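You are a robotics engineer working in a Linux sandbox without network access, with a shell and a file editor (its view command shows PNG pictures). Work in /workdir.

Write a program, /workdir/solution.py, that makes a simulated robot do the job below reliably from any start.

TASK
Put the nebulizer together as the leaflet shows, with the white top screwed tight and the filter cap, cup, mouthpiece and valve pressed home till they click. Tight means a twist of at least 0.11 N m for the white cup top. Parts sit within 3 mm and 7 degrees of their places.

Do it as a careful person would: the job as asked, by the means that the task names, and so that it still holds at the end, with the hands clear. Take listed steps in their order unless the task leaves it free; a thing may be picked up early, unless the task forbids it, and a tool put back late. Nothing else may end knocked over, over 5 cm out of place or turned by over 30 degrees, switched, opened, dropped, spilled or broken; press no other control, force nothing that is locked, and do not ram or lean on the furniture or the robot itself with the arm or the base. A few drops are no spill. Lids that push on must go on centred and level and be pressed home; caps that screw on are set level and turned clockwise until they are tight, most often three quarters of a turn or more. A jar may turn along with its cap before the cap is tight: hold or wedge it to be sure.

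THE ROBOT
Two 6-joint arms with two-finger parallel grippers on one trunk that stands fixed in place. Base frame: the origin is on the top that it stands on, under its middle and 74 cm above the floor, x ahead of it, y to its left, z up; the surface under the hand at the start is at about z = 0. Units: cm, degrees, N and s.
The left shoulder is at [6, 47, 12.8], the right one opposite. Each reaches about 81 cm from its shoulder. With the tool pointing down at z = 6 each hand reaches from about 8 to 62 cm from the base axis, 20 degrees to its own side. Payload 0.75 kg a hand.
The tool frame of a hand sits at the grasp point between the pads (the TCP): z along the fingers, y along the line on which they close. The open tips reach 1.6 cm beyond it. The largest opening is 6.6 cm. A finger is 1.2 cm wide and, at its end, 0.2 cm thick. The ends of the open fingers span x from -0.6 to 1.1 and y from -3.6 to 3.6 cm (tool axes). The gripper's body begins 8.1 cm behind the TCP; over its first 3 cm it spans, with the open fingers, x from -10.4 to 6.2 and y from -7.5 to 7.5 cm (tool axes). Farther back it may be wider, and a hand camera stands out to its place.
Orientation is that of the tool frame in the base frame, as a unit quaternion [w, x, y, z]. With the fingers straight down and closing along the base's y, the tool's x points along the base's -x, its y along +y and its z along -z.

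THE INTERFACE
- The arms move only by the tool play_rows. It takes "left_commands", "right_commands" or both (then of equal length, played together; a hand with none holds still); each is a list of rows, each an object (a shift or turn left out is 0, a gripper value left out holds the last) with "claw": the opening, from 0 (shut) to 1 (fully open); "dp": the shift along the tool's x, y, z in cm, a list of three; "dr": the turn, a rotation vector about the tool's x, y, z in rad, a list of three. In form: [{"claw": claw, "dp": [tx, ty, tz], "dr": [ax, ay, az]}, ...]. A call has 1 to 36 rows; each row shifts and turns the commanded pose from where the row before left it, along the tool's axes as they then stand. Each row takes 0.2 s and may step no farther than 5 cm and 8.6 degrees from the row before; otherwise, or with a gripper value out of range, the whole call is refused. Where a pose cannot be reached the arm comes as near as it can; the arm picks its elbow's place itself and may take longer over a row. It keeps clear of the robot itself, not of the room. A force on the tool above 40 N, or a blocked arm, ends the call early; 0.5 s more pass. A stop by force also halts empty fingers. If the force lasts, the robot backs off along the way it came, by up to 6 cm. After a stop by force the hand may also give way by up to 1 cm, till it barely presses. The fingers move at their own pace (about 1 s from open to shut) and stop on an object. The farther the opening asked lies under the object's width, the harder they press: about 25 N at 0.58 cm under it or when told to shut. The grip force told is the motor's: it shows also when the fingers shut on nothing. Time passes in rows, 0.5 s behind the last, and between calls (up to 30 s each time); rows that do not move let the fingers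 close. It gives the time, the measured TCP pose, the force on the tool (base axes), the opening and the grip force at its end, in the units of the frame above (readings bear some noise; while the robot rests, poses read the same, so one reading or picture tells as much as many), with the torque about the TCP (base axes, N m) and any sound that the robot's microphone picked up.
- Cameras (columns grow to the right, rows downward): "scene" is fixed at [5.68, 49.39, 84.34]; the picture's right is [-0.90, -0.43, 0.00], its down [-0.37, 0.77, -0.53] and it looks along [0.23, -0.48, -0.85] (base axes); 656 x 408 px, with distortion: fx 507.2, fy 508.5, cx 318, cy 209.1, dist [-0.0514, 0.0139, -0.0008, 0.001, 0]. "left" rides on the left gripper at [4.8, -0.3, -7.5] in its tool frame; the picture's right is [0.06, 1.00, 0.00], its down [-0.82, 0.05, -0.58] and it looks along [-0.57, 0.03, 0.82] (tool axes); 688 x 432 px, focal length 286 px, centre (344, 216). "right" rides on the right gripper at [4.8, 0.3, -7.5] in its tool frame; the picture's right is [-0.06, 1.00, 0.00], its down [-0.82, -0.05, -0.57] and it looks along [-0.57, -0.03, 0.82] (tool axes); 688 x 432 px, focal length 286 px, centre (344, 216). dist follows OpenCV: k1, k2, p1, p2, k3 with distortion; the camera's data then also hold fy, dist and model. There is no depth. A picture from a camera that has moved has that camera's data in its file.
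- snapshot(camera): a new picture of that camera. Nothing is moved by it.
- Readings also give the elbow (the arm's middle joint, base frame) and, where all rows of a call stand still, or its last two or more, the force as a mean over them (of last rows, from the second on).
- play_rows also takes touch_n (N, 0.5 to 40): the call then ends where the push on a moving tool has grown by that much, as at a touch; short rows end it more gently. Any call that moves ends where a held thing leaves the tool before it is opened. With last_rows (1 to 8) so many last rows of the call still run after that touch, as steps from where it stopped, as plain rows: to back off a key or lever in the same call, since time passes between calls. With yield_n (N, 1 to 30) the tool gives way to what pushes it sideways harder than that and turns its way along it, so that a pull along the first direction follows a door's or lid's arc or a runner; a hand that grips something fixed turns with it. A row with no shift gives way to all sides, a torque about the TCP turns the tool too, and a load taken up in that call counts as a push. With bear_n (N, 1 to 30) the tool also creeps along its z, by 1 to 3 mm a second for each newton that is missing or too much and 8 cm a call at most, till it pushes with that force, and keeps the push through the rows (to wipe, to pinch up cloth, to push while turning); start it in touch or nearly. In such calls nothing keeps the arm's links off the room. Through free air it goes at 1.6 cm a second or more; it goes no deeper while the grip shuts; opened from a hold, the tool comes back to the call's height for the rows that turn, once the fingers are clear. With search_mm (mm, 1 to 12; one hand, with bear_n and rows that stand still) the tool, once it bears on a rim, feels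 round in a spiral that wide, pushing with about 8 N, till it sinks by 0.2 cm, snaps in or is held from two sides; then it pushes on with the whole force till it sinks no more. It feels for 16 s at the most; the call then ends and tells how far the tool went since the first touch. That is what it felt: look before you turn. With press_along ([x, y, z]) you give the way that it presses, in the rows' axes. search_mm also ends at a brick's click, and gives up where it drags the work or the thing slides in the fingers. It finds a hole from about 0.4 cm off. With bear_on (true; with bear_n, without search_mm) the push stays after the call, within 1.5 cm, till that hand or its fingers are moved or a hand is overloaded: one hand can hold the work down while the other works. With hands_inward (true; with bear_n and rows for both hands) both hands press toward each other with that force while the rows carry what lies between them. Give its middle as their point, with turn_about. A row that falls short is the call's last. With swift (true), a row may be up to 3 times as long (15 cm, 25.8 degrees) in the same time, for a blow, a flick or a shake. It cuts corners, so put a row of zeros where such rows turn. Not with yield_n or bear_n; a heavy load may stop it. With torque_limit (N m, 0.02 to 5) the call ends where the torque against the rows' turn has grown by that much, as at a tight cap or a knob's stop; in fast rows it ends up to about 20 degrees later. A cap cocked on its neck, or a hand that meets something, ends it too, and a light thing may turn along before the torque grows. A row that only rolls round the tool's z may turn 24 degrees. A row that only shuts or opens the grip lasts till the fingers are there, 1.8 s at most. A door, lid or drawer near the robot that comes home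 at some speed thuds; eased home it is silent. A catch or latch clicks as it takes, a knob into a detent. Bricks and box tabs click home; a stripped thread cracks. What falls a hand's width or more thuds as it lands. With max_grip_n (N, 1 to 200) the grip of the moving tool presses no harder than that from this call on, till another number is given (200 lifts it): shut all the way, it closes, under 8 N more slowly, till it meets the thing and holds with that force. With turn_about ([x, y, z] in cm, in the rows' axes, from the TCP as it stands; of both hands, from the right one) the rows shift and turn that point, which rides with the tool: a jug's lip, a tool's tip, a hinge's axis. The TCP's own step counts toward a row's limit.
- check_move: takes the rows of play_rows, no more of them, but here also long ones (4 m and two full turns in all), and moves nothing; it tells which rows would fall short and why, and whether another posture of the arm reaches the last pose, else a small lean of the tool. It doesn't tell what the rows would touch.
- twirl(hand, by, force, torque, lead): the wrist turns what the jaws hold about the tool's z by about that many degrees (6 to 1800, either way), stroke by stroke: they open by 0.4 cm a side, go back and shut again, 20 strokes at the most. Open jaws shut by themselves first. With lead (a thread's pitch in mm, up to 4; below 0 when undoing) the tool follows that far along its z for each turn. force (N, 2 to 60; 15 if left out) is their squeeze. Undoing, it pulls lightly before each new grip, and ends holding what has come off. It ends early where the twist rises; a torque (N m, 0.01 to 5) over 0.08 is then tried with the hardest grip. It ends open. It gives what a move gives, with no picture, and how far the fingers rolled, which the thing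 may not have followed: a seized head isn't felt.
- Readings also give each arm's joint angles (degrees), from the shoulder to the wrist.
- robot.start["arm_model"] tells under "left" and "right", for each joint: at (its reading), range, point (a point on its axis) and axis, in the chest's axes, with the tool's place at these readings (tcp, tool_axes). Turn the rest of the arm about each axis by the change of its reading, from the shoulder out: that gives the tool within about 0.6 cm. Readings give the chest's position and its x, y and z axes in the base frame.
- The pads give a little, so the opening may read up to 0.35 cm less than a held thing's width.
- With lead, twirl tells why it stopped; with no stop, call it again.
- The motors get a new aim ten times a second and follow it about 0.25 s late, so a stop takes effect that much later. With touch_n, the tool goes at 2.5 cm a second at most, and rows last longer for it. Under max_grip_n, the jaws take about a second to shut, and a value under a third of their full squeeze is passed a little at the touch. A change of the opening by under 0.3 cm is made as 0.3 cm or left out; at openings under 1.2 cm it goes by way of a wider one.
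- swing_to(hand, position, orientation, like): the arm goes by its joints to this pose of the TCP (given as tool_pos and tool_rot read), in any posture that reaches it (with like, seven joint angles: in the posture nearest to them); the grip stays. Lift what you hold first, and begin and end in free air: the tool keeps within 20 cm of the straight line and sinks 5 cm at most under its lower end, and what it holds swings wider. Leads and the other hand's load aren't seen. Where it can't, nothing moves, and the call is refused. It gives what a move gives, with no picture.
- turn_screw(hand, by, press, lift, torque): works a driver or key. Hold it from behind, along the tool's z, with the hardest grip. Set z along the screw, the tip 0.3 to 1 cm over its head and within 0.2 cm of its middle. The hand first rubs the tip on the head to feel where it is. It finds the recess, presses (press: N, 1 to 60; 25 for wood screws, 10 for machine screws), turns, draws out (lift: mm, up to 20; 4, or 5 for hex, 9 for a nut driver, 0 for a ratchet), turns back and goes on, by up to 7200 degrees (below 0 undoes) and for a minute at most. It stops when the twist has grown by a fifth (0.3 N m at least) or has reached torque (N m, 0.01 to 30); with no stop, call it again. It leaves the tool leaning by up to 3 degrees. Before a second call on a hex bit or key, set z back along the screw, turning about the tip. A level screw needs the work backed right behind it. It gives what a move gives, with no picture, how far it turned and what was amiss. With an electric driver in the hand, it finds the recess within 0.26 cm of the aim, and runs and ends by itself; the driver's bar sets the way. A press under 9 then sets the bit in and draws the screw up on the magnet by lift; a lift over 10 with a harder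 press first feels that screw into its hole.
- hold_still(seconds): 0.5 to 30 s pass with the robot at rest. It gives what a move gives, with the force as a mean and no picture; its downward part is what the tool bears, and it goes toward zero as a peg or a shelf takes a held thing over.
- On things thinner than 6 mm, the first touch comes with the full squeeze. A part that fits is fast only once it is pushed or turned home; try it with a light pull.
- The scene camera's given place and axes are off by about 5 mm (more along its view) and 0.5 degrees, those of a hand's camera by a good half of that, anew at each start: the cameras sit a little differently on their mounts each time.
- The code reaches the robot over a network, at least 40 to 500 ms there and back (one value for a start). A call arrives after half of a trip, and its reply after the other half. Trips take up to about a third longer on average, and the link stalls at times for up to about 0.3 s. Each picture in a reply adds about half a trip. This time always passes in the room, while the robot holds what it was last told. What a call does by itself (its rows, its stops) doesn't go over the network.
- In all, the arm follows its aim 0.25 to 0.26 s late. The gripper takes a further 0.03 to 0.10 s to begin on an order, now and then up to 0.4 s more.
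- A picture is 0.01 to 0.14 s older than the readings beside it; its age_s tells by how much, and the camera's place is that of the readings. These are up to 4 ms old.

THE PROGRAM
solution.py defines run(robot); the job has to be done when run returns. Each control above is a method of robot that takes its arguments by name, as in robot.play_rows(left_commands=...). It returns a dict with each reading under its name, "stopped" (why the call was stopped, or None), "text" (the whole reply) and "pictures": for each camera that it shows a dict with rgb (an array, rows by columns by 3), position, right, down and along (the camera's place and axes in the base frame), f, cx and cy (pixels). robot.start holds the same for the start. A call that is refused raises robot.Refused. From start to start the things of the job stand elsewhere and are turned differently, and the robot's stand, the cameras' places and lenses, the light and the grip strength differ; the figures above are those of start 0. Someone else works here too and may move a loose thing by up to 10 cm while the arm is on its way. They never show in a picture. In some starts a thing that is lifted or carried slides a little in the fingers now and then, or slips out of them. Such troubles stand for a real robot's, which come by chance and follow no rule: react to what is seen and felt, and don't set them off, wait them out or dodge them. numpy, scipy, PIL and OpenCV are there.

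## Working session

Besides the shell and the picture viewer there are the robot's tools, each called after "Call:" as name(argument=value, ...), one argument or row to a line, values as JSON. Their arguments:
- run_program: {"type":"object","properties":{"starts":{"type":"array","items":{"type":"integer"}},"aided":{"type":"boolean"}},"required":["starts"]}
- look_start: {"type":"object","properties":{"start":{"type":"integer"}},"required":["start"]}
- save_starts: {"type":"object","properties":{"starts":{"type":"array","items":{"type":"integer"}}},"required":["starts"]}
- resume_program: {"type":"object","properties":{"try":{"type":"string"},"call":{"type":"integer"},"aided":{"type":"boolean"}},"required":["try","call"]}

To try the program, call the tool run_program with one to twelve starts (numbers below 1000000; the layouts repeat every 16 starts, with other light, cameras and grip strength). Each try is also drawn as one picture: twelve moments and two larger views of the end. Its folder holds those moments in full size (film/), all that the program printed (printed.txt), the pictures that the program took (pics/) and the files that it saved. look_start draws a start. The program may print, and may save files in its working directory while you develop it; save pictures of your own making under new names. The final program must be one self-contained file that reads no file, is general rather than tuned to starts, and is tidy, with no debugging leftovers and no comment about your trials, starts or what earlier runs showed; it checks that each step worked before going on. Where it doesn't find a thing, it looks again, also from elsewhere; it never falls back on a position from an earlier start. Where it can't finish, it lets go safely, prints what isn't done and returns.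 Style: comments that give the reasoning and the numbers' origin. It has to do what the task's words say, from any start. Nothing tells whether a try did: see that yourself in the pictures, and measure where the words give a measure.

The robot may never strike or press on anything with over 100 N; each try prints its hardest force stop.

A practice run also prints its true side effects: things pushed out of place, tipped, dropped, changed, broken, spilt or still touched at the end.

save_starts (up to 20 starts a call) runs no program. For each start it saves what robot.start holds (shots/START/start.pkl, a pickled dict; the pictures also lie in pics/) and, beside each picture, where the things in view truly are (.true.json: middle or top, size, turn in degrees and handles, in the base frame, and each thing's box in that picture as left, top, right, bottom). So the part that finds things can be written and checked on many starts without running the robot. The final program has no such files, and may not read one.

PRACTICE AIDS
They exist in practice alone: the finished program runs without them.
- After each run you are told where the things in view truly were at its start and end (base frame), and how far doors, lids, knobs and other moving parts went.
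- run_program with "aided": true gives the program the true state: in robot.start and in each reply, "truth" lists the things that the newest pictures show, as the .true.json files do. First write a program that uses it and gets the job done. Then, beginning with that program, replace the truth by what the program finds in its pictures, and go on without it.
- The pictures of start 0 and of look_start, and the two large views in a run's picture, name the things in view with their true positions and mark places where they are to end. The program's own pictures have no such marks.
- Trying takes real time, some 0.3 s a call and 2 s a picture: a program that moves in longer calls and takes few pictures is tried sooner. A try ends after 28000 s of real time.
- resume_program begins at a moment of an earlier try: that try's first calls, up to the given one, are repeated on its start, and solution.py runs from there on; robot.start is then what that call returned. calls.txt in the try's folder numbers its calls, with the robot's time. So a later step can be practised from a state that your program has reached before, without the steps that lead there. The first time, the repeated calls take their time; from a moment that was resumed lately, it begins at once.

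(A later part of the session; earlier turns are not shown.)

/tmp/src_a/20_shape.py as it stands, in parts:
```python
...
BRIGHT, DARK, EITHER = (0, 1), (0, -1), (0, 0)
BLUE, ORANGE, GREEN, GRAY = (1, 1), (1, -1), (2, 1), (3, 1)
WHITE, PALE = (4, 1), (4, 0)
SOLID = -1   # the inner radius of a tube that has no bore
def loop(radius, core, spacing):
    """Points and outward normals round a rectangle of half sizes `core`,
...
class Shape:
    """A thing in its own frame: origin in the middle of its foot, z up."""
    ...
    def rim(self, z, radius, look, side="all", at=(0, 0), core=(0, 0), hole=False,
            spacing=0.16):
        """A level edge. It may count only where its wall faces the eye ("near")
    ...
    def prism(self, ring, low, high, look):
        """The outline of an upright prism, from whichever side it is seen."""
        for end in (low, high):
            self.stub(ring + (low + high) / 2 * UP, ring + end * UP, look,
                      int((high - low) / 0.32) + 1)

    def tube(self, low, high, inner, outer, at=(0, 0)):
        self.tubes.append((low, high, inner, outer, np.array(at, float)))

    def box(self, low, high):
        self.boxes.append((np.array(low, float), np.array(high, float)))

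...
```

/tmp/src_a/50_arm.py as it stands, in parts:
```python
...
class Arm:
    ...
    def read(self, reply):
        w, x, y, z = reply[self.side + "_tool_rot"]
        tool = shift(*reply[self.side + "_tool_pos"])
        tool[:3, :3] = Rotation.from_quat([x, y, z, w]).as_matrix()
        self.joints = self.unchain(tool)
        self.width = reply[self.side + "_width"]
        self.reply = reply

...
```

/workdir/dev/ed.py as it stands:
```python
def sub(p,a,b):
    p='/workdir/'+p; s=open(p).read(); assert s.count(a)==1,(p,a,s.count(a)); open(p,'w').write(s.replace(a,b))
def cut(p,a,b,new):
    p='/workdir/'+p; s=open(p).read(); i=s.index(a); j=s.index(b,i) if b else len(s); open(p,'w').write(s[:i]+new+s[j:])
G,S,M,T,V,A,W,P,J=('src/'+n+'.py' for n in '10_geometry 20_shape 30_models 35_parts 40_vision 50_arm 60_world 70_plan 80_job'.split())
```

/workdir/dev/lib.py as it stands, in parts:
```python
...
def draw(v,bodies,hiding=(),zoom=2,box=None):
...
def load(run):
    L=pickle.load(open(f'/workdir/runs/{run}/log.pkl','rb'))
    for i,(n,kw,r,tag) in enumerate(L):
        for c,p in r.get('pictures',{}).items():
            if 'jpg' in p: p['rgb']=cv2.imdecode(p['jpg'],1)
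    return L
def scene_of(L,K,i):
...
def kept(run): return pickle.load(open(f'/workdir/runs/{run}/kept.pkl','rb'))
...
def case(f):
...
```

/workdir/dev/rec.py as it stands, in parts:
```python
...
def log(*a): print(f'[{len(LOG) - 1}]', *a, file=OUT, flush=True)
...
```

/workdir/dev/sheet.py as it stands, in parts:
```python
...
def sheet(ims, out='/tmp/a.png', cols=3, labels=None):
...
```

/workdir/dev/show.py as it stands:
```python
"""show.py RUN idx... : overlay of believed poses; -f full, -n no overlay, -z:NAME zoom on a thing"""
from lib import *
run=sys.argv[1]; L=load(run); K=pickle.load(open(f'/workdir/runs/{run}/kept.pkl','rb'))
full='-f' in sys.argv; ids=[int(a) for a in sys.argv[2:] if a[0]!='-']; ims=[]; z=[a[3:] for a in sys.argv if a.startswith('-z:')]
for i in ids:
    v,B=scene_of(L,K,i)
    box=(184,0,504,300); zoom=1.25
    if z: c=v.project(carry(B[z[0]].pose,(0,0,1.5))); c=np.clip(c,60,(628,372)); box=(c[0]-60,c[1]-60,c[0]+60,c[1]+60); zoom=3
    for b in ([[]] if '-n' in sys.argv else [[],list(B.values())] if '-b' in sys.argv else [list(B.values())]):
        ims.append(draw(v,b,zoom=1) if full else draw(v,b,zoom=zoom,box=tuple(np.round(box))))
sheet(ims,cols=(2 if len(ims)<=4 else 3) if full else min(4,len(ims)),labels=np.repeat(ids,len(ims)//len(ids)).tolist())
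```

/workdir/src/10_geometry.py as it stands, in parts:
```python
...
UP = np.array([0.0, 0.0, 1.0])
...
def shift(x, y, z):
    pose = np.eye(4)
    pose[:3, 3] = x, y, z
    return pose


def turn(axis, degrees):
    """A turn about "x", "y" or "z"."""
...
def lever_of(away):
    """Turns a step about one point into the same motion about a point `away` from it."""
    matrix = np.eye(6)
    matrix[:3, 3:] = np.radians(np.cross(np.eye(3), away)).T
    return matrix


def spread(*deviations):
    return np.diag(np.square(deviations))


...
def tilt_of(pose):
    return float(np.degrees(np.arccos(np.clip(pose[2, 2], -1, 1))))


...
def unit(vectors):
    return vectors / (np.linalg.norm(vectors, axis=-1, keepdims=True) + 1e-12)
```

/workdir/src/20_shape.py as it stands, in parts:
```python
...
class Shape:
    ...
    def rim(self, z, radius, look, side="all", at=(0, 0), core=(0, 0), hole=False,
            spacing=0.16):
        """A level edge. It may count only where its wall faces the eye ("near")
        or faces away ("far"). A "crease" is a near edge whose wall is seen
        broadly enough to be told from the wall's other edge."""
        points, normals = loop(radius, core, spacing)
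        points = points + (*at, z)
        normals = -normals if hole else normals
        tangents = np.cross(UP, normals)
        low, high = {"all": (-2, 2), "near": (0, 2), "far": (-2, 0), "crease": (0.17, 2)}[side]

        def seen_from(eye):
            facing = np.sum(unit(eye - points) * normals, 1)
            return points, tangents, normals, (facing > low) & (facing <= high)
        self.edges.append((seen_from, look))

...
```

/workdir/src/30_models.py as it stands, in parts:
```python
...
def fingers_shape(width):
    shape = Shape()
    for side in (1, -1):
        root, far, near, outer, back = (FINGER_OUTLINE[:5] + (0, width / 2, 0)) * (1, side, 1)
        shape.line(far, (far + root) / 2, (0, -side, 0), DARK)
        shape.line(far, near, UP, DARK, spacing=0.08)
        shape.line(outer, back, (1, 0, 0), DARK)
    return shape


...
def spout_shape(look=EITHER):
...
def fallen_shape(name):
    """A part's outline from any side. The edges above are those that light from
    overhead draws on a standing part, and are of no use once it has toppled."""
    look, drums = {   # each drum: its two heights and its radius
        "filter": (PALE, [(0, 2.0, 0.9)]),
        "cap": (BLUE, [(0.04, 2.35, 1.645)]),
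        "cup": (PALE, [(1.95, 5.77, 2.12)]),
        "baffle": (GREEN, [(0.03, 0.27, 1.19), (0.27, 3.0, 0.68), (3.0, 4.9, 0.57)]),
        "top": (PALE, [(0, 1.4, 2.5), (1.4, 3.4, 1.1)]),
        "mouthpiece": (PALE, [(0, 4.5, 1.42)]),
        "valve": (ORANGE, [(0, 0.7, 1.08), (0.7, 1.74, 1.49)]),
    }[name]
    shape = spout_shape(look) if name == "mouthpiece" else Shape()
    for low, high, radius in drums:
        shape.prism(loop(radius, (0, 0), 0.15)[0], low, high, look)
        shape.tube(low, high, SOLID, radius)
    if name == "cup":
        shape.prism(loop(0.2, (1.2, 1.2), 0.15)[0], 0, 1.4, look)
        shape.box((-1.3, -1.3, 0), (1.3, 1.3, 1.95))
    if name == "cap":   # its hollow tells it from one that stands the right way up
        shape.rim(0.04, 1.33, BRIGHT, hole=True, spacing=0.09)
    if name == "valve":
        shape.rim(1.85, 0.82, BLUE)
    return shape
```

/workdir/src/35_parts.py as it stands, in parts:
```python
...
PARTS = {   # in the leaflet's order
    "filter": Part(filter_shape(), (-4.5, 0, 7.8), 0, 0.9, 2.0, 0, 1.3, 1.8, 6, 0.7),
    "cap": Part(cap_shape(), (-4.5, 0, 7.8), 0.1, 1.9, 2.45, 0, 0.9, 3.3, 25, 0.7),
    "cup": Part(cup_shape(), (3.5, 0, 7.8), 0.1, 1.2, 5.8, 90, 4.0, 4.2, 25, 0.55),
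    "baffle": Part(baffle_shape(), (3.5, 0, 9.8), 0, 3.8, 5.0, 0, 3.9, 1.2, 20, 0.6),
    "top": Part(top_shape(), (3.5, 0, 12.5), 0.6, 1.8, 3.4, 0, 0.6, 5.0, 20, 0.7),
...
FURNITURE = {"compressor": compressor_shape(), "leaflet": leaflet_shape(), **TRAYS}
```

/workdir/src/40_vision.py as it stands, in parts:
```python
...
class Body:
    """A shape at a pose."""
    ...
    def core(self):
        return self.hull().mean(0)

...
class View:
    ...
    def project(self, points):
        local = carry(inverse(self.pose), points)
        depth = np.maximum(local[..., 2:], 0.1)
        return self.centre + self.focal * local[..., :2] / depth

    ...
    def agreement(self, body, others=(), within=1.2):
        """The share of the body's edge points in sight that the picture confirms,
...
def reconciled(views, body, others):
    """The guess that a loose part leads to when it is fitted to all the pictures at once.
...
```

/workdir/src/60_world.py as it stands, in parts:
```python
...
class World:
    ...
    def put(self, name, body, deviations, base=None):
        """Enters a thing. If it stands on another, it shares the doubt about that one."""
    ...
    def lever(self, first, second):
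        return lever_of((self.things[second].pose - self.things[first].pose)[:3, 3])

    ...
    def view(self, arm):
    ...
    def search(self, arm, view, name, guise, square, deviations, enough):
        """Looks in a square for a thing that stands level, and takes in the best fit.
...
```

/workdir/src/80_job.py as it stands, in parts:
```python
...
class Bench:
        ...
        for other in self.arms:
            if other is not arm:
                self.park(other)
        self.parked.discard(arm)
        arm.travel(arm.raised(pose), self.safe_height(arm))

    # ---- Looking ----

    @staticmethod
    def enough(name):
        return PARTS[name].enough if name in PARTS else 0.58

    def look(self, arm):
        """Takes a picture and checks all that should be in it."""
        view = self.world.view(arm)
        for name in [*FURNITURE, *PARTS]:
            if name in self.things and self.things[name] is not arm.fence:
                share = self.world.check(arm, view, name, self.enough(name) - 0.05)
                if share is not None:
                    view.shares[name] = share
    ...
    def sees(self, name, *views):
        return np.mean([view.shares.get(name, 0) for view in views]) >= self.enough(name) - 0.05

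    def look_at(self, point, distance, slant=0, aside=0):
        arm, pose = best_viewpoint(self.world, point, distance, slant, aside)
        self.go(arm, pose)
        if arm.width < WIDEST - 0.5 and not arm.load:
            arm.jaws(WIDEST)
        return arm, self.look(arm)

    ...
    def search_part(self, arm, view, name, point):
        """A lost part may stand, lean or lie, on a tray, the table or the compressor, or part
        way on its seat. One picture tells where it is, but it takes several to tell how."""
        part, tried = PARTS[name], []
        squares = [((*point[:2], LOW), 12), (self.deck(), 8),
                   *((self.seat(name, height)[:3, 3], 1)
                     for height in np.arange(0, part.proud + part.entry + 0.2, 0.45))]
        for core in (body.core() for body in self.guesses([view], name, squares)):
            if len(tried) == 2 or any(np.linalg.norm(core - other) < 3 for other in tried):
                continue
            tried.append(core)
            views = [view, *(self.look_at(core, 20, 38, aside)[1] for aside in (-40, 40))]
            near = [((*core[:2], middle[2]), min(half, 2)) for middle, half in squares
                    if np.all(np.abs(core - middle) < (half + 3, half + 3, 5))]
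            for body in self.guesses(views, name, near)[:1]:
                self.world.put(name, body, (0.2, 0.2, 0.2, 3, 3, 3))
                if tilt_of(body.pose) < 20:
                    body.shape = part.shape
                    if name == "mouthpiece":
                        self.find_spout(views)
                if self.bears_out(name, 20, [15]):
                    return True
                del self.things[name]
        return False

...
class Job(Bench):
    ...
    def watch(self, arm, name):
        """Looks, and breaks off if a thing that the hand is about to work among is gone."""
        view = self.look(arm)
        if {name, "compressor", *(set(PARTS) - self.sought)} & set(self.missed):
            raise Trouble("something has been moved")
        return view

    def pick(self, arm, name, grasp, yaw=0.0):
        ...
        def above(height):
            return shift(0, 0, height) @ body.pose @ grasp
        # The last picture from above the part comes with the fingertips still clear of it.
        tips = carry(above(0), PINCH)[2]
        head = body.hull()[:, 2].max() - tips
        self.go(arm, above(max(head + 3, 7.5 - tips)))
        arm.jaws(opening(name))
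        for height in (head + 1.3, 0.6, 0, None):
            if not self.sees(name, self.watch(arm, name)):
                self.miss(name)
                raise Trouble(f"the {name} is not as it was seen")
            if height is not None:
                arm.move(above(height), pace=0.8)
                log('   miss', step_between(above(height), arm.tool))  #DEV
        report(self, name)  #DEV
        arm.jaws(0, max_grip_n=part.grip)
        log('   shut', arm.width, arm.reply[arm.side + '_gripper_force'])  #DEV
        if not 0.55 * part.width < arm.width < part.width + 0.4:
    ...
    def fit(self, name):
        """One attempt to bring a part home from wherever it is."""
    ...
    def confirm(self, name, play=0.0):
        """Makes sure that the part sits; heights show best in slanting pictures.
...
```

```bash
cd /workdir; for s in 257 262; do echo == $s; grep -n "DROP\|-- find\|guesses\|TROUBLE\|EST cap\|stand up\|set down" runs/048_start$s/log.txt | tail -n +6 | cut -c1-170 | head -28; done
```

```text
== 257
40:[22]    EST cap [28.26 26.8   0.34] yaw 0.0 tilt 0.0 TRUE [27.9, 27.0, 1.6] yaw -93.0 tilt 0 z [0.4, 2.9]
89:[55]    EST cap [28.25 26.83  0.33] yaw 0.0 tilt 0.0 TRUE [27.9, 27.0, 1.6] yaw -93.0 tilt 0 z [0.4, 2.9]
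98:[64]    EST cap [28.23 26.84  0.4 ] yaw 0.0 tilt 0.1 TRUE [27.9, 27.0, 1.6] yaw -93.0 tilt 0 z [0.4, 2.9]
103:[68] DROP cap 0.33 [30.81 19.58 12.67]
105:[71] TROUBLE the cap slipped out of the fingers
107:[73] -- find cap [31.  19.5  0. ]
109:[76]    guesses cap 1 116 0.88 [36.2 23.8  2.1] t178 | 69 0.89 [36.3 23.8  1.8] t0
112:[80]    guesses cap 3 433 0.93 [36.3 23.8  1.9] t178 | 244 0.95 [36.4 23.8  1.8] t0
114:[82]    EST cap [36.25 23.8   3.23] yaw -2.8 tilt 178.9 TRUE [36.0, 23.9, 1.6] yaw -45.0 tilt 180 z [0.4, 2.9]
116:[82] stand up cap left 179 40 99
124:[92]    EST cap [36.34 23.78  2.92] yaw -2.4 tilt 179.1 TRUE [36.0, 23.9, 1.6] yaw -45.0 tilt 180 z [0.4, 2.9]
130:[95] set down cap left 40 99 [27.44 33.5   2.37]
140:[105] -- find cap [27.44 33.5   2.37]
142:[108]    guesses cap 1 100 0.83 [27.9 34.2  1.9] t85 | 77 0.76 [27.9 34.3  2. ] t82
145:[113]    guesses cap 3 220 0.83 [27.8 34.2  2.1] t89 | 215 0.82 [27.8 34.2  2.1] t89 | 213 0.82 [27.8 34.2  2.1] t88
147:[115]    EST cap [28.42 35.29  2.17] yaw -30.6 tilt 89.4 TRUE [27.5, 34.4, 2.1] yaw -30.0 tilt 90 z [-0.3, 4.4]
149:[115] stand up cap left 89 40 1
157:[124]    EST cap [28.45 35.29  2.02] yaw -30.3 tilt 88.7 TRUE [27.5, 34.4, 2.1] yaw -30.0 tilt 90 z [-0.3, 4.4]
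164:[127] set down cap left 48 1 [27.47 26.49  0.37]
171:[137] -- find cap [27.47 26.49  0.37]
173:[140]    guesses cap 1 135 0.94 [27.7 26.4  1.9] t165 | 82 0.94 [27.5 26.5  1.8] t0
176:[144]    guesses cap 3 518 0.96 [27.5 26.5  1.9] t178 | 511 0.95 [27.5 26.6  1.9] t178 | 441 0.91 [27.6 26.4  1.8] t174
178:[146]    EST cap [27.52 26.56  3.03] yaw -0.8 tilt 169.0 TRUE [27.2, 26.7, 1.6] yaw 172.0 tilt 180 z [0.4, 2.9]
180:[146] stand up cap left 169 24 98
185:[151] TROUBLE the cap is not as it was seen
187:[153] -- find cap [27.49 26.57  3.21]
189:[156]    guesses cap 1 192 1.00 [27.8 26.4  1.9] t163 | 162 0.94 [27.5 26.6  2.1] t178 | 70 0.89 [27.6 26.5  1.8] t0
192:[160]    guesses cap 3 513 0.96 [27.5 26.6  1.9] t178 | 272 0.95 [27.6 26.5  1.8] t0
== 262
40:[22]    EST cap [26.9  13.77  0.31] yaw 0.0 tilt 0.0 TRUE [26.5, 13.9, 1.6] yaw -92.0 tilt 0 z [0.4, 2.9]
92:[61]    EST cap [26.92 13.84  0.38] yaw 0.0 tilt 0.0 TRUE [26.5, 13.9, 1.6] yaw -92.0 tilt 0 z [0.4, 2.9]
101:[70]    EST cap [26.91 13.83  0.39] yaw -0.0 tilt 0.1 TRUE [26.5, 13.9, 1.6] yaw -92.0 tilt 0 z [0.4, 2.9]
105:[74] DROP cap 0.65 [34.87  2.14 12.96]
107:[77] TROUBLE the cap slipped out of the fingers
109:[79] -- find cap [34.62  2.38  0.  ]
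111:[82]    guesses cap 1 
113:[84]    guesses cap 1 
115:[86]    guesses cap 1 
117:[89]    guesses cap 1 
119:[92]    guesses cap 1 
121:[94]    guesses cap 1 
123:[96]    guesses cap 1 
125:[98]    guesses cap 1 134 0.88 [44.1 19.   1.7] t179 | 73 0.88 [44.4 18.8  0.9] t7
128:[102]    guesses cap 3 453 0.91 [44.1 19.   1.5] t179 | 277 0.95 [44.3 18.9  1.2] t1
130:[104]    EST cap [44.19 18.95  2.61] yaw 1.7 tilt 170.9 TRUE [43.9, 19.0, 1.2] yaw 108.0 tilt 180 z [0.0, 2.5]
132:[104] stand up cap left 171 32 92
135:[107] TROUBLE the cap is not as it was seen
137:[109] -- find cap [44.19 18.94  2.61]
139:[112]    guesses cap 1 142 0.90 [44.1 19.   1.7] t178 | 80 0.93 [44.2 18.9  1.3] t0
143:[116]    guesses cap 3 481 0.93 [44.1 19.   1.5] t178 | 275 0.95 [44.2 18.9  1.2] t0
145:[118]    EST cap [44.18 18.96  2.56] yaw 0.6 tilt 169.9 TRUE [43.9, 19.0, 1.2] yaw 108.0 tilt 180 z [0.0, 2.5]
147:[118] stand up cap left 170 32 91
152:[123] TROUBLE the cap is not as it was seen
154:[125] -- find cap [44.15 18.97  2.69]
156:[128]    guesses cap 1 154 0.92 [44.1 19.   1.7] t179 | 72 0.90 [44.2 19.   1.3] t0
159:[132]    guesses cap 3 491 0.94 [44.2 19.   1.4] t178 | 273 0.95 [44.2 18.9  1.3] t0
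161:[134]    EST cap [44.18 18.97  2.54] yaw 0.6 tilt 169.3 TRUE [43.9, 19.0, 1.2] yaw 108.0 tilt 180 z [0.0, 2.5]
```

```bash
cd /workdir/dev && sed -n 171,186p ../runs/048_start257/log.txt | cut -c1-150; python3 show.py 048_start257 146 149 151 115 -z:cap -b
```

```text
[137] -- find cap [27.47 26.49  0.37]
[140]    look left compr=0.67 left =0.99 right=1.00 cup=0.94 top=0.94
[140]    guesses cap 1 135 0.94 [27.7 26.4  1.9] t165 | 82 0.94 [27.5 26.5  1.8] t0
[142]    look left compr=0.99 left =1.00 cup=0.94
[144]    look left left =0.91 cup=0.96
[144]    guesses cap 3 518 0.96 [27.5 26.5  1.9] t178 | 511 0.95 [27.5 26.6  1.9] t178 | 441 0.91 [27.6 26.4  1.8] t174
[146]    look left compr=0.83 left =1.00 cap=0.98 cup=0.89
[146]    EST cap [27.52 26.56  3.03] yaw -0.8 tilt 169.0 TRUE [27.2, 26.7, 1.6] yaw 172.0 tilt 180 z [0.4, 2.9]
[146]    off cap [21.6   9.43 -7.21] 169.1 -77.5
[146] stand up cap left 169 24 98
[149]    look left left =1.00 cap=0.68 cup=0.88
[150]    miss [ 0.12 -0.08  0.08 -0.02 -0.08  0.04]
[151]    nudged? cap 0.57 0.48
[151]    look left left =0.98 cap=0.57 cup=1.00
[151] TROUBLE the cap is not as it was seen
[153] == fit cap 4
```

View /tmp/a.png

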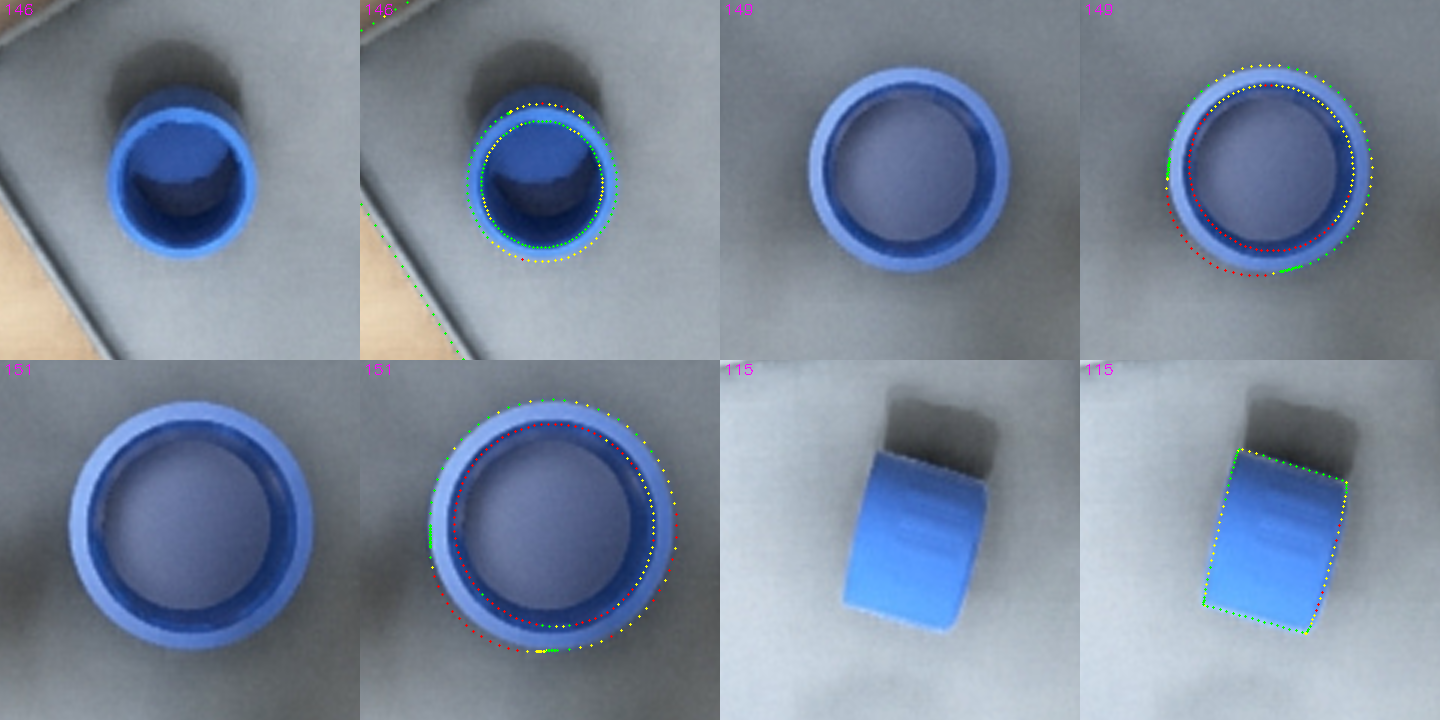

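```bash
cd /workdir/dev && cat > /tmp/q.py <<'EOF'
import re,glob
for d in sorted(glob.glob('/workdir/runs/03[3-9]_*')+glob.glob('/workdir/runs/0[4-9][0-9]_*')):
    try: T=open(d+'/log.txt').read().splitlines()
    except: continue
    for i,l in enumerate(T):
        m=re.search(r'stand up (\w+) \w+ (\d+)',l)
        if m:
            n=m[1]; out=[]
            for x in T[i+1:i+16]:
                s=re.search(r'^\[(\d+)\].*look.* '+n[:5]+r'=(\S+)',x)
                if s: out.append(s[1]+':'+s[2])
                if 'TROUBLE' in x: out.append(x.split('TROUBLE')[1]); break
                if 'shut' in x: break
            print(n,m[2],d.split('/')[-1],*out)
EOF
python3 /tmp/q.py | sort | awk '!( $1=="cap" && $3 ~ /048/ && c[$3]++>2)' | awk 'k[$1$3]++<5'
```

```text
baffle 62 048_start263 261:0.98 263:0.94 265:0.98  the baffle is not as it was seen
baffle 62 048_start263 283:1.00 285:0.93 287:0.98 289:0.97
baffle 85 046_start261 225:0.95 227:0.98 229:0.99 231:0.97
cap 159 039_start183 214:0.60  the cap is not as it was seen
cap 169 048_start257 149:0.68 151:0.57  the cap is not as it was seen
cap 169 048_start257 215:0.68 217:0.53  the cap is not as it was seen
cap 169 048_start257 245:0.67 247:0.53  the cap is not as it was seen
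cap 169 048_start262 137:0.65 139:0.60  the cap is not as it was seen
cap 169 048_start262 153:0.63  the cap is not as it was seen
cap 169 048_start262 227:0.67 229:0.61  the cap is not as it was seen
cap 179 039_start183 226:0.78 228:0.88 230:0.93 232:0.97
cap 23 039_start183 186:0.82 188:0.85 190:0.81 192:0.81
cap 88 039_start182 118:0.87 120:0.94 122:0.92 124:0.92
cap 88 039_start182 89:1.00 91:0.99 93:0.94 95:0.91
cap 88 039_start183 254:1.00 256:0.96 258:0.88 260:0.85
cap 88 046_start257 133:0.74 135:0.77 137:0.83 139:0.83
cap 89 046_start257 86:0.76 88:0.72 90:0.69 92:0.75
cap 90 046_start257 115:0.81 117:0.74 119:0.64  the cap is not as it was seen
cap 91 039_start183 145:0.97 147:0.96 149:0.98 151:0.92
cap 91 046_start266 120:0.67 122:0.70 124:0.77 126:0.66
cup 155 039_start179 222:0.32  something has been moved
cup 156 039_start179 250:0.39  the cup is not as it was seen
cup 157 046_start256 133:0.47  the cup is not as it was seen
cup 165 046_start266 289:0.49  the cup is not as it was seen
cup 170 046_start266 244:0.28  something has been moved
cup 175 046_start266 333:0.31  something has been moved
cup 176 046_start266 233:0.37  the cup is not as it was seen
cup 176 046_start266 277:0.35  the cup is not as it was seen
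cup 177 046_start256 155:0.45  the cup is not as it was seen
cup 177 046_start256 166:0.22  something has been moved
cup 177 046_start256 199:0.31  something has been moved
cup 177 046_start256 221:0.42  the cup is not as it was seen
cup 178 039_start179 207:0.66 209:0.60 211:0.48  the cup is not as it was seen
cup 179 039_start179 233:0.58 235:0.57 237:0.50 239:0.46  the cup is not as it was seen
cup 70 039_start176 288:0.87 290:0.74 292:0.95 294:0.97
cup 72 039_start176 153:0.59 155:0.62 157:0.51 159:0.46  the cup is not as it was seen
cup 80 039_start176 185:0.70 187:0.60 189:0.53 191:0.59  something has been moved
cup 80 039_start176 200:0.63 202:0.66 204:0.36  the cup is not as it was seen
cup 80 039_start176 245:0.61 247:0.66 249:0.35  something has been moved
cup 90 039_start183 330:0.91 332:0.92 334:0.84 336:0.88
cup 90 048_start256 169:0.84 171:0.86 173:0.91 175:0.88
cup 91 046_start267 220:0.74 222:0.77 224:0.74 226:0.75
cup 91 048_start266 186:0.93 188:0.96 190:0.92 192:0.94
filter 86 046_start259 79:1.00 81:1.00 83:0.97 85:0.95
filter 86 046_start267 52:0.91 54:0.91 56:0.82 58:0.90
filter 88 046_start260 50:0.95 52:0.92 54:0.83 56:0.89
filter 88 046_start267 80:1.00 82:0.88 84:0.93 86:0.88
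filter 89 039_start179 62:1.00 64:0.98 66:0.92 68:0.92
filter 89 046_start260 78:1.00 80:0.91 82:0.84 84:0.72
filter 91 033_start180 51:0.82 53:0.75 55:0.78 57:0.93
filter 91 039_start179 90:1.00 92:0.88 94:0.88 96:0.98
filter 91 046_start259 50:0.93 52:0.94 54:0.79 56:0.81
mouthpiece 162 033_start188 427:0.92 429:0.94 431:0.87 433:0.85
mouthpiece 162 048_start263 557:0.98 559:1.00 561:0.99 563:1.00
mouthpiece 89 046_start260 504:0.99 506:0.99 508:0.99 510:1.00
mouthpiece 89 048_start263 588:0.87 590:0.89 592:0.94 594:0.97
mouthpiece 90 033_start191 456:0.96 458:0.96 460:0.97 462:0.98
mouthpiece 90 037_start224 46:0.88 48:0.94 50:0.92 52:0.90
mouthpiece 90 037_start224 76:0.92 78:0.95 80:0.92 82:0.94
mouthpiece 90 039_start179 608:0.99 610:1.00 612:0.98 614:0.97
mouthpiece 90 039_start179 639:0.90 641:0.85 643:0.83 645:0.79
mouthpiece 90 039_start183 652:0.86 654:0.95 656:0.95 658:0.93
mouthpiece 90 046_start264 426:1.00 428:0.97 430:1.00 432:0.98
mouthpiece 90 046_start264 454:0.90 456:0.93 458:0.94 460:0.95
mouthpiece 91 033_start178 439:1.00 441:1.00 443:1.00 445:1.00
mouthpiece 91 033_start190 474:0.90 476:0.92 478:1.00 480:0.99
top 126 039_start176 464:0.96 466:0.96 468:0.90 470:0.90
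top 127 039_start176 435:1.00 437:0.98 439:0.99 441:1.00
top 94 039_start176 492:0.78 494:0.81 496:0.72 498:0.69
valve 165 033_start188 717:0.56  the valve is not as it was seen
valve 166 033_start188 730:0.52  the valve is not as it was seen
valve 167 033_start188 601:0.56  the valve is not as it was seen
valve 167 033_start188 640:0.51  the valve is not as it was seen
valve 167 033_start188 653:0.56  the valve is not as it was seen
valve 50 046_start262 466:0.72  the right hand met something
valve 50 046_start262 473:0.85 475:0.78 477:0.76 479:0.78
valve 89 039_start179 751:0.59  the valve is not as it was seen
valve 91 046_start262 523:0.63  the valve is not as it was seen
valve 91 046_start262 543:0.68 545:0.61  the valve is not as it was seen
valve 91 046_start262 565:0.61  the valve is not as it was seen
valve 94 039_start179 763:0.53  the valve is not as it was seen
valve 94 039_start179 799:0.53  the valve is not as it was seen
valve 94 039_start179 883:0.51  the valve is not as it was seen
valve 95 039_start179 775:0.55  the valve is not as it was seen
```

```bash
cd /workdir/dev && cat > cv.py <<'EOF'
"""close views of fallen parts"""
from lib import *
SETS={'cap':[('048_start257',(149,151,85,87,89,91,119,121,123)),('046_start257',(86,90,119)),('046_start266',(120,126)),('039_start183',(226,232,260)),('048_start262',(137,139))],
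'valve':[('033_start188',(717,601)),('046_start262',(473,477,479,523,545,565)),('039_start179',(751,763,883))]}
def views(name):
    out=[]
    for run,ids in SETS[name]:
        L=load(run); K=kept(run)
        for i in ids:
            i=max(j for j in K if j<=i+0); v,B=scene_of(L,K,i)
            if name in B: out.append((run[-3:]+':%d'%i,v,B.pop(name).pose,list(B.values())))
    return out
if __name__=='__main__':
    name=sys.argv[1]; ims=[]; lab=[]
    for l,v,P,O in views(name):
        b=Body(fallen_shape(name),P)
        if '-r' in sys.argv: b=reconciled([v],b,O).body
        c=np.clip(v.project(b.core()),60,(628,372)); ims.append(draw(v,[b],O,zoom=2.5,box=tuple(np.round((c[0]-60,c[1]-60,c[0]+60,c[1]+60))))[:300,:300]); lab.append(l+' %.2f t%d'%(v.agreement(b,O)[0],tilt_of(b.pose)))
    sheet(ims,cols=5 if len(ims)>12 else 4,labels=lab)
EOF
python3 cv.py valve
```

```text
(no output)
```

View /tmp/a.png

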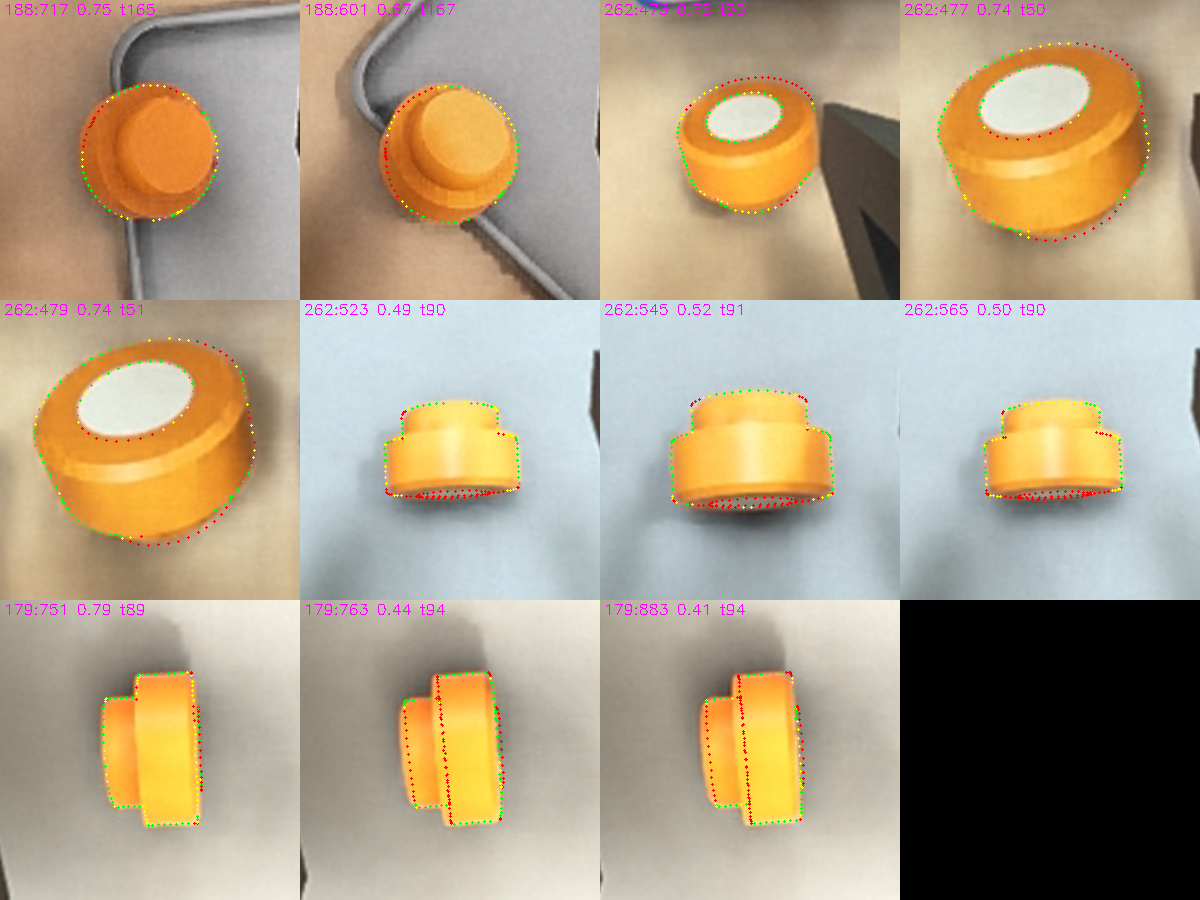

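```bash
cd /workdir/dev && python3 - <<'EOF'
from ed import *
sub(S,'''        broadly enough to be told from the wall's other edge."""''','''        broadly enough to be told from the wall's other edge. One that lies
        on an end face counts only when seen from well "above" or "below"."""''')
sub(S,'''        low, high = {"all": (-2, 2), "near": (0, 2), "far": (-2, 0), "crease": (0.17, 2)}[side]

        def seen_from(eye):
            facing = np.sum(unit(eye - points) * normals, 1)
            return points, tangents, normals, (facing > low) & (facing <= high)
''','''        faces, least = {"all": (UP, -2), "near": (normals, 0), "far": (-normals, 0),
                        "crease": (normals, 0.17), "above": (UP, 0.3), "below": (-UP, 0.3)}[side]

        def seen_from(eye):
            return points, tangents, normals, np.sum(unit(eye - points) * faces, 1) > least
''')
EOF
cat > cv2_.py <<'EOF'
from cv import *
name=sys.argv[1]; W=views(name)
C=[]
for f in sorted(glob.glob(f'cases/{name}*.pkl')):
    n,t,G1,G2,*_=pickle.load(open('/tmp/k1/'+f.split('/')[-1],'rb'))
    if t['tilt']>20 and G2:
        _,_,V,B=case(f); P=max(G2,key=lambda g:g[0])[2]; C+=[(f[-12:],v,P,list(B.values())) for v in V[1:]]
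def build(p):
    s=Shape(); look=p['look']
    drums=[(p['z0'],p['z1'],p['r'])] if name=='cap' else [(p['p0'],1.0,p['pr']),(p['z0'],p['z1'],p['r'])]
    for lo,hi,r in drums: s.prism(loop(r,(0,0),0.15)[0],lo,hi,look); s.tube(lo,hi,SOLID,r)
    if name=='cap': s.rim(p['hz'],p['hr'],BRIGHT,'below',hole=True,spacing=0.09)
    else:
        s.rim(p['dz'],0.82,BLUE,'above')
        if p['e']: s.rim(0,p['er'],p['e'],'below')
    return s
def ev(p):
    s=build(p); out=[]
    for S in (W,C):
        r=[]
        for l,v,P,O in S:
            b=Body(s,P)
            for _ in range(2): lever=lever_of(b.pose[:3,3]-b.core()); v.fit(b,lever@spread(.1,.1,.2,4,4,4)@lever.T,O)
            r.append((v.agreement(b,O)[0],v.agreement(b,O,0.6)[0]))
        out+=[*np.mean(r,0),np.min(r,0)[0]]
    return np.round(out,3).tolist()
if name=='cap': p=dict(look=BLUE,z0=0.04,z1=2.35,r=1.645,hz=0.0,hr=1.39); T=dict(look=[GRAY],hr=[1.33,1.36,1.42],z1=[2.3,2.4,2.45],r=[1.62,1.67],z0=[0,0.1],hz=[0.05,0.12])
else: p=dict(look=ORANGE,z0=0.7,z1=1.74,r=1.49,p0=0,pr=1.08,dz=1.85,e=BRIGHT,er=1.0); T=dict(look=[(3,-1)],z1=[1.68,1.78],z0=[0.66,0.75,0.8],p0=[0.05,0.1],pr=[1.05,1.12],r=[1.46,1.52],dz=[1.8,1.9],er=[0.94,0.97,1.04],e=[EITHER,None])
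best=ev(p); print(p,best)
for k,vals in T.items():
    for x in vals:
        r=ev({**p,k:x}); print(k,x,r)
        if r[0]+r[1]+r[3]+r[4]>best[0]+best[1]+best[3]+best[4]+0.004 and x is not None: best=r; p[k]=x
print(p,best)
EOF
export OMP_NUM_THREADS=1 OPENBLAS_NUM_THREADS=1; python3 cv2_.py cap > /tmp/c1 & python3 cv2_.py valve; wait; cat /tmp/c1
```

```text
{'look': (1, -1), 'z0': 0.7, 'z1': 1.74, 'r': 1.49, 'p0': 0, 'pr': 1.08, 'dz': 1.85, 'e': (0, 1), 'er': 1.0} [0.889, 0.71, 0.809, 0.928, 0.789, 0.758]
look (3, -1) [0.857, 0.655, 0.783, 0.842, 0.61, 0.705]
z1 1.68 [0.911, 0.736, 0.787, 0.931, 0.809, 0.758]
z1 1.78 [0.878, 0.696, 0.784, 0.913, 0.749, 0.758]
z0 0.66 [0.913, 0.751, 0.828, 0.935, 0.813, 0.811]
z0 0.75 [0.87, 0.707, 0.711, 0.914, 0.772, 0.747]
z0 0.8 [0.816, 0.669, 0.663, 0.885, 0.733, 0.699]
p0 0.05 [0.904, 0.746, 0.8, 0.936, 0.824, 0.845]
p0 0.1 [0.863, 0.72, 0.769, 0.921, 0.808, 0.78]
pr 1.05 [0.913, 0.742, 0.86, 0.942, 0.828, 0.845]
pr 1.12 [0.866, 0.694, 0.806, 0.92, 0.775, 0.78]
r 1.46 [0.903, 0.707, 0.826, 0.932, 0.789, 0.811]
r 1.52 [0.917, 0.723, 0.833, 0.929, 0.787, 0.804]
dz 1.8 [0.909, 0.722, 0.86, 0.945, 0.828, 0.845]
dz 1.9 [0.907, 0.716, 0.86, 0.931, 0.813, 0.845]
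er 0.94 [0.898, 0.73, 0.81, 0.938, 0.805, 0.805]
er 0.97 [0.912, 0.742, 0.86, 0.938, 0.82, 0.824]
er 1.04 [0.905, 0.732, 0.86, 0.947, 0.821, 0.849]
e (0, 0) [0.92, 0.753, 0.86, 0.95, 0.842, 0.846]
e None [0.925, 0.758, 0.86, 0.969, 0.851, 0.849]
{'look': (1, -1), 'z0': 0.66, 'z1': 1.68, 'r': 1.49, 'p0': 0, 'pr': 1.05, 'dz': 1.85, 'e': (0, 0), 'er': 1.0} [0.92, 0.753, 0.86, 0.95, 0.842, 0.846]
{'look': (1, 1), 'z0': 0.04, 'z1': 2.35, 'r': 1.645, 'hz': 0.0, 'hr': 1.39} [0.9, 0.774, 0.681, 0.972, 0.869, 0.939]
look (3, 1) [0.903, 0.75, 0.734, 0.936, 0.81, 0.888]
hr 1.33 [0.831, 0.52, 0.556, 0.945, 0.705, 0.891]
hr 1.36 [0.886, 0.641, 0.681, 0.963, 0.814, 0.917]
hr 1.42 [0.901, 0.775, 0.681, 0.957, 0.809, 0.918]
z1 2.3 [0.908, 0.795, 0.638, 0.967, 0.86, 0.929]
z1 2.4 [0.899, 0.762, 0.67, 0.959, 0.871, 0.929]
z1 2.45 [0.89, 0.779, 0.72, 0.964, 0.859, 0.939]
r 1.62 [0.915, 0.802, 0.691, 0.969, 0.848, 0.934]
r 1.67 [0.896, 0.701, 0.596, 0.951, 0.839, 0.872]
z0 0 [0.905, 0.786, 0.649, 0.969, 0.88, 0.934]
z0 0.1 [0.894, 0.736, 0.589, 0.967, 0.832, 0.938]
hz 0.05 [0.901, 0.804, 0.649, 0.935, 0.86, 0.89]
hz 0.12 [0.901, 0.804, 0.649, 0.935, 0.86, 0.89]
{'look': (1, 1), 'z0': 0, 'z1': 2.3, 'r': 1.645, 'hz': 0.0, 'hr': 1.39} [0.905, 0.786, 0.649, 0.969, 0.88, 0.934]
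```

```bash
cd /workdir/dev && python3 - <<'EOF'
from ed import *
cut(M,'    look, drums = {','    shape = spout_shape(look)','''    look, drums = {   # each drum: its two heights and its radius; they overlap to leave no seam
        "filter": (PALE, [(0, 2.0, 0.9)]),
        "cap": (BLUE, [(0, 2.33, 1.64)]),
        "cup": (PALE, [(1.95, 5.77, 2.12)]),
        "baffle": (GREEN, [(0.03, 0.27, 1.19), (0.1, 3.0, 0.68), (2.7, 4.9, 0.57)]),
        "top": (PALE, [(0, 1.4, 2.5), (1.1, 3.4, 1.1)]),
        "mouthpiece": (PALE, [(0, 4.5, 1.42)]),
        "valve": (ORANGE, [(0, 1.0, 1.06), (0.66, 1.69, 1.49)]),
    }[name]
''')
cut(M,'        shape.box((-1.3, -1.3, 0), (1.3, 1.3, 1.95))','    return shape','''        shape.box((-1.3, -1.3, 0), (1.3, 1.3, 2.3))
    if name == "cap":   # its hollow tells it from one that stands the right way up
        shape.rim(0, 1.39, BRIGHT, "below", hole=True, spacing=0.09)
    if name == "valve":
        shape.rim(1.85, 0.82, BLUE, "above")
        shape.rim(0, 1.0, EITHER, "below")
''')
EOF
cat > /tmp/q.py <<'EOF'
import sys; sys.path.insert(0,'/workdir/dev')
from lib import *
for run,ids in (('048_start257',(82,146,162,178)),('048_start262',(104,118,134))):
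  L=load(run); K=kept(run)
  for i in ids:
    i=max(j for j in K if j<=i); v,B=scene_of(L,K,i)
    if 'cap' not in B: continue
    P=B.pop('cap').pose; P=shift(*P[:3,3])@turn('x',180); O=list(B.values())
    for look in (BLUE,GRAY):
        s=Shape(); s.prism(loop(1.64,(0,0),0.15)[0],0,2.33,look); s.tube(0,2.33,SOLID,1.64); s.rim(0, 1.39, BRIGHT, "below", hole=True, spacing=0.09)
        for a in (3,1.2):
            b=Body(s,P); v.fit(b,spread(.2,.2,.2,a,a,a),O); print('%s %.0f %.2f'%(look,tilt_of(b.pose),v.agreement(b,O)[0]),end=' | ')
    print()
EOF
python3 /tmp/q.py; python3 cv.py cap -r
```

```text
(1, 1) 179 0.95 | (1, 1) 180 0.96 | (3, 1) 179 0.93 | (3, 1) 179 0.93 | 
(1, 1) 171 0.92 | (1, 1) 180 0.93 | (3, 1) 179 0.96 | (3, 1) 180 0.96 | 
(1, 1) 171 0.91 | (1, 1) 180 0.95 | (3, 1) 179 0.97 | (3, 1) 180 0.97 | 
(1, 1) 173 0.88 | (1, 1) 180 0.90 | (3, 1) 178 0.93 | (3, 1) 179 0.93 | 
(1, 1) 178 0.96 | (1, 1) 180 0.93 | (3, 1) 179 0.97 | (3, 1) 180 0.95 | 
(1, 1) 172 0.87 | (1, 1) 180 0.92 | (3, 1) 176 0.94 | (3, 1) 179 0.95 | 
```

View /tmp/a.png

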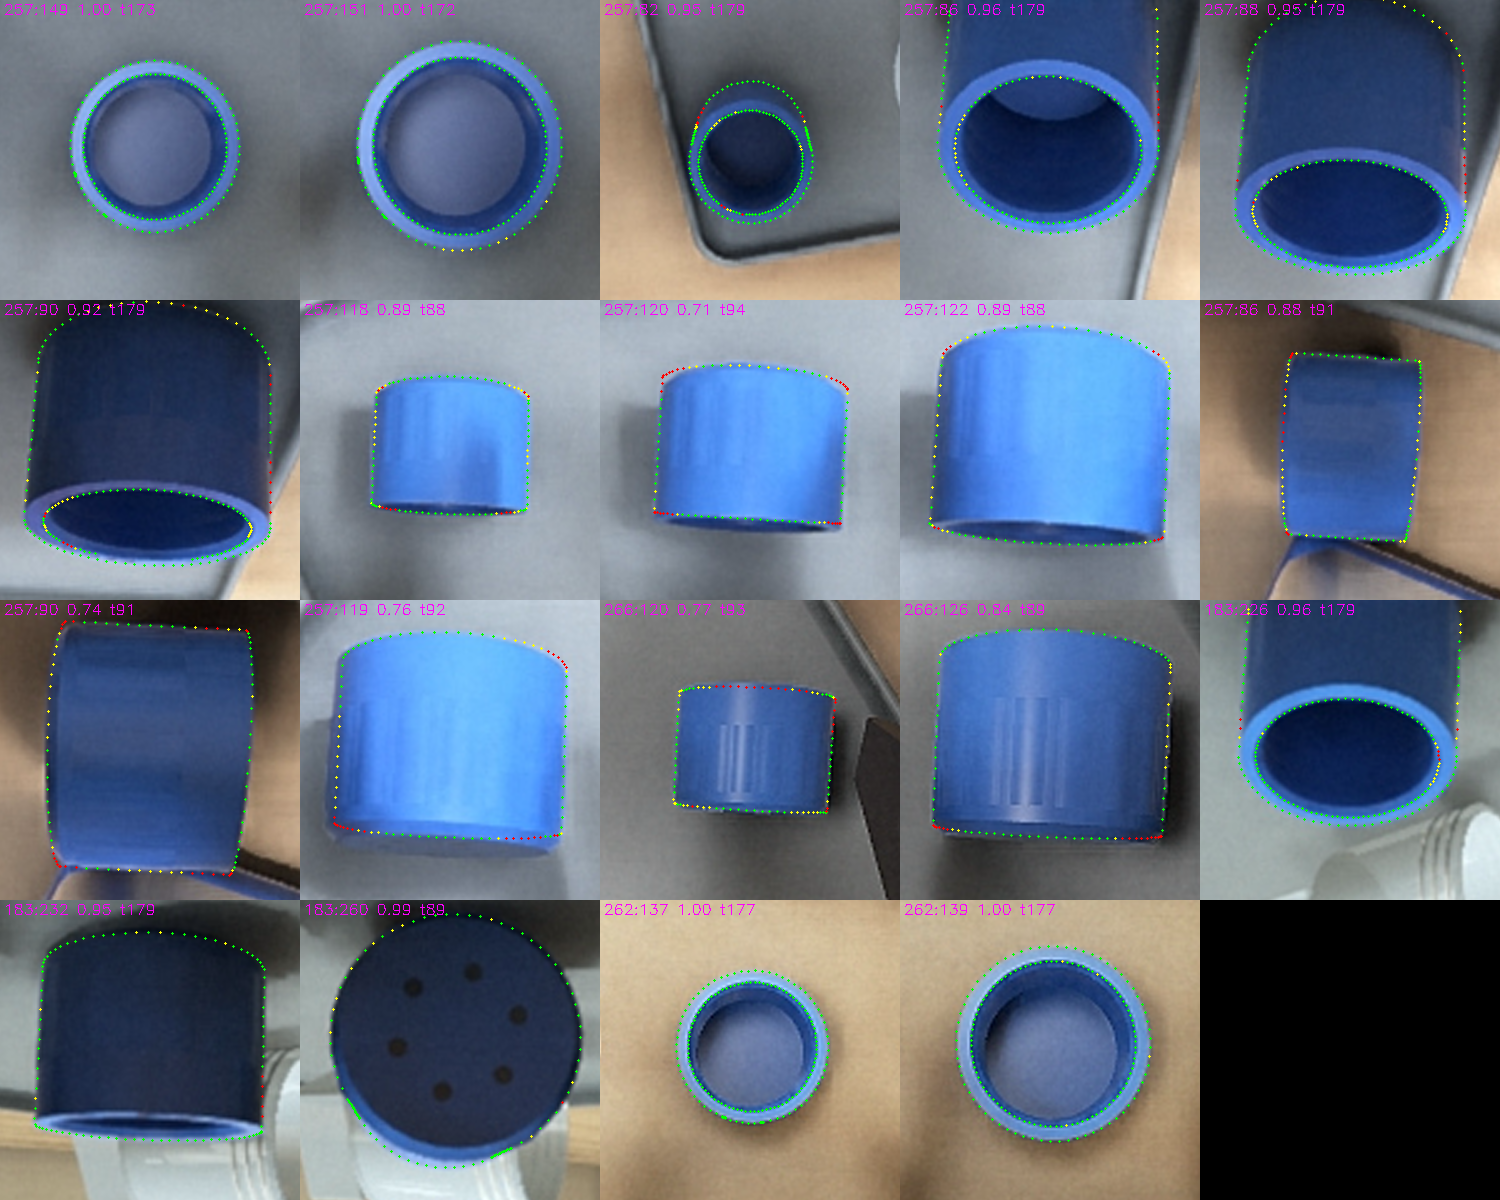

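```bash
cd /workdir/dev && python3 - <<'EOF'
from ed import *
sub(J,"self.world.put(name, body, (0.2, 0.2, 0.2, 3, 3, 3))","self.world.put(name, body, (0.2, 0.2, 0.2, 1.3, 1.3, 1.3))")
sub(J,"self.look_at(core, 20, 38, aside)[1] for aside in (-40, 40))","self.look_at(core, 20, 40, aside)[1] for aside in (-50, 50))")
sub(J,'''    @staticmethod
    def enough(name):
        return PARTS[name].enough if name in PARTS else 0.58
''','''    def enough(self, name):
        """The share of a thing's edges that a picture must confirm. The models
        of furniture and of fallen parts are rougher than those of standing parts."""
        fallen = name in self.things and tilt_of(self.things[name].pose) > 20
        return 0.58 if fallen or name in FURNITURE else PARTS[name].enough
''')
sub(J,'''            if not self.sees(name, self.watch(arm, name)):
''','''            view = self.watch(arm, name)
            if name in view.shares and not self.sees(name, view):
''')
EOF
grep -n -B7 -A3 "met something" ../runs/046_start262/log.txt | cut -c1-250; grep -l "met something" ../runs/0[2-9]*/log.txt
```

```text
580-[461]    look right compr=0.81 right=1.00 valve=0.83
581-[463]    look right compr=0.91 left =1.00 right=1.00 valve=0.74
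582-[463]    EST valve [ 22.63 -13.1    0.71] yaw 161.6 tilt 50.0 TRUE [22.4, -12.4, 1.4] yaw -44.0 tilt 54 z [-0.9, 3.6]
583-[463]    off valve [  2.07   8.65 -17.38] 50.0 -3.0
584-[463] stand up valve right 50 35 91
585-[466]    look right compr=0.60 right=1.00 valve=0.72
586-[467]      # play_rows ['stopped in row 6 (right hand): the force on the tool passed its limit at 42 N (the readings are from after the stop); the commanded pose is now the measured one']
587:[467] TROUBLE the right hand met something
588-[469] == fit valve 2
589-[469]    off valve [  2.1    8.68 -17.45] 50.2 -2.9
590-[469] stand up valve right 50 29 91
../runs/023_start24/log.txt
../runs/039_start183/log.txt
../runs/044_start161/log.txt
../runs/046_start262/log.txt
../runs/046_start265/log.txt
```

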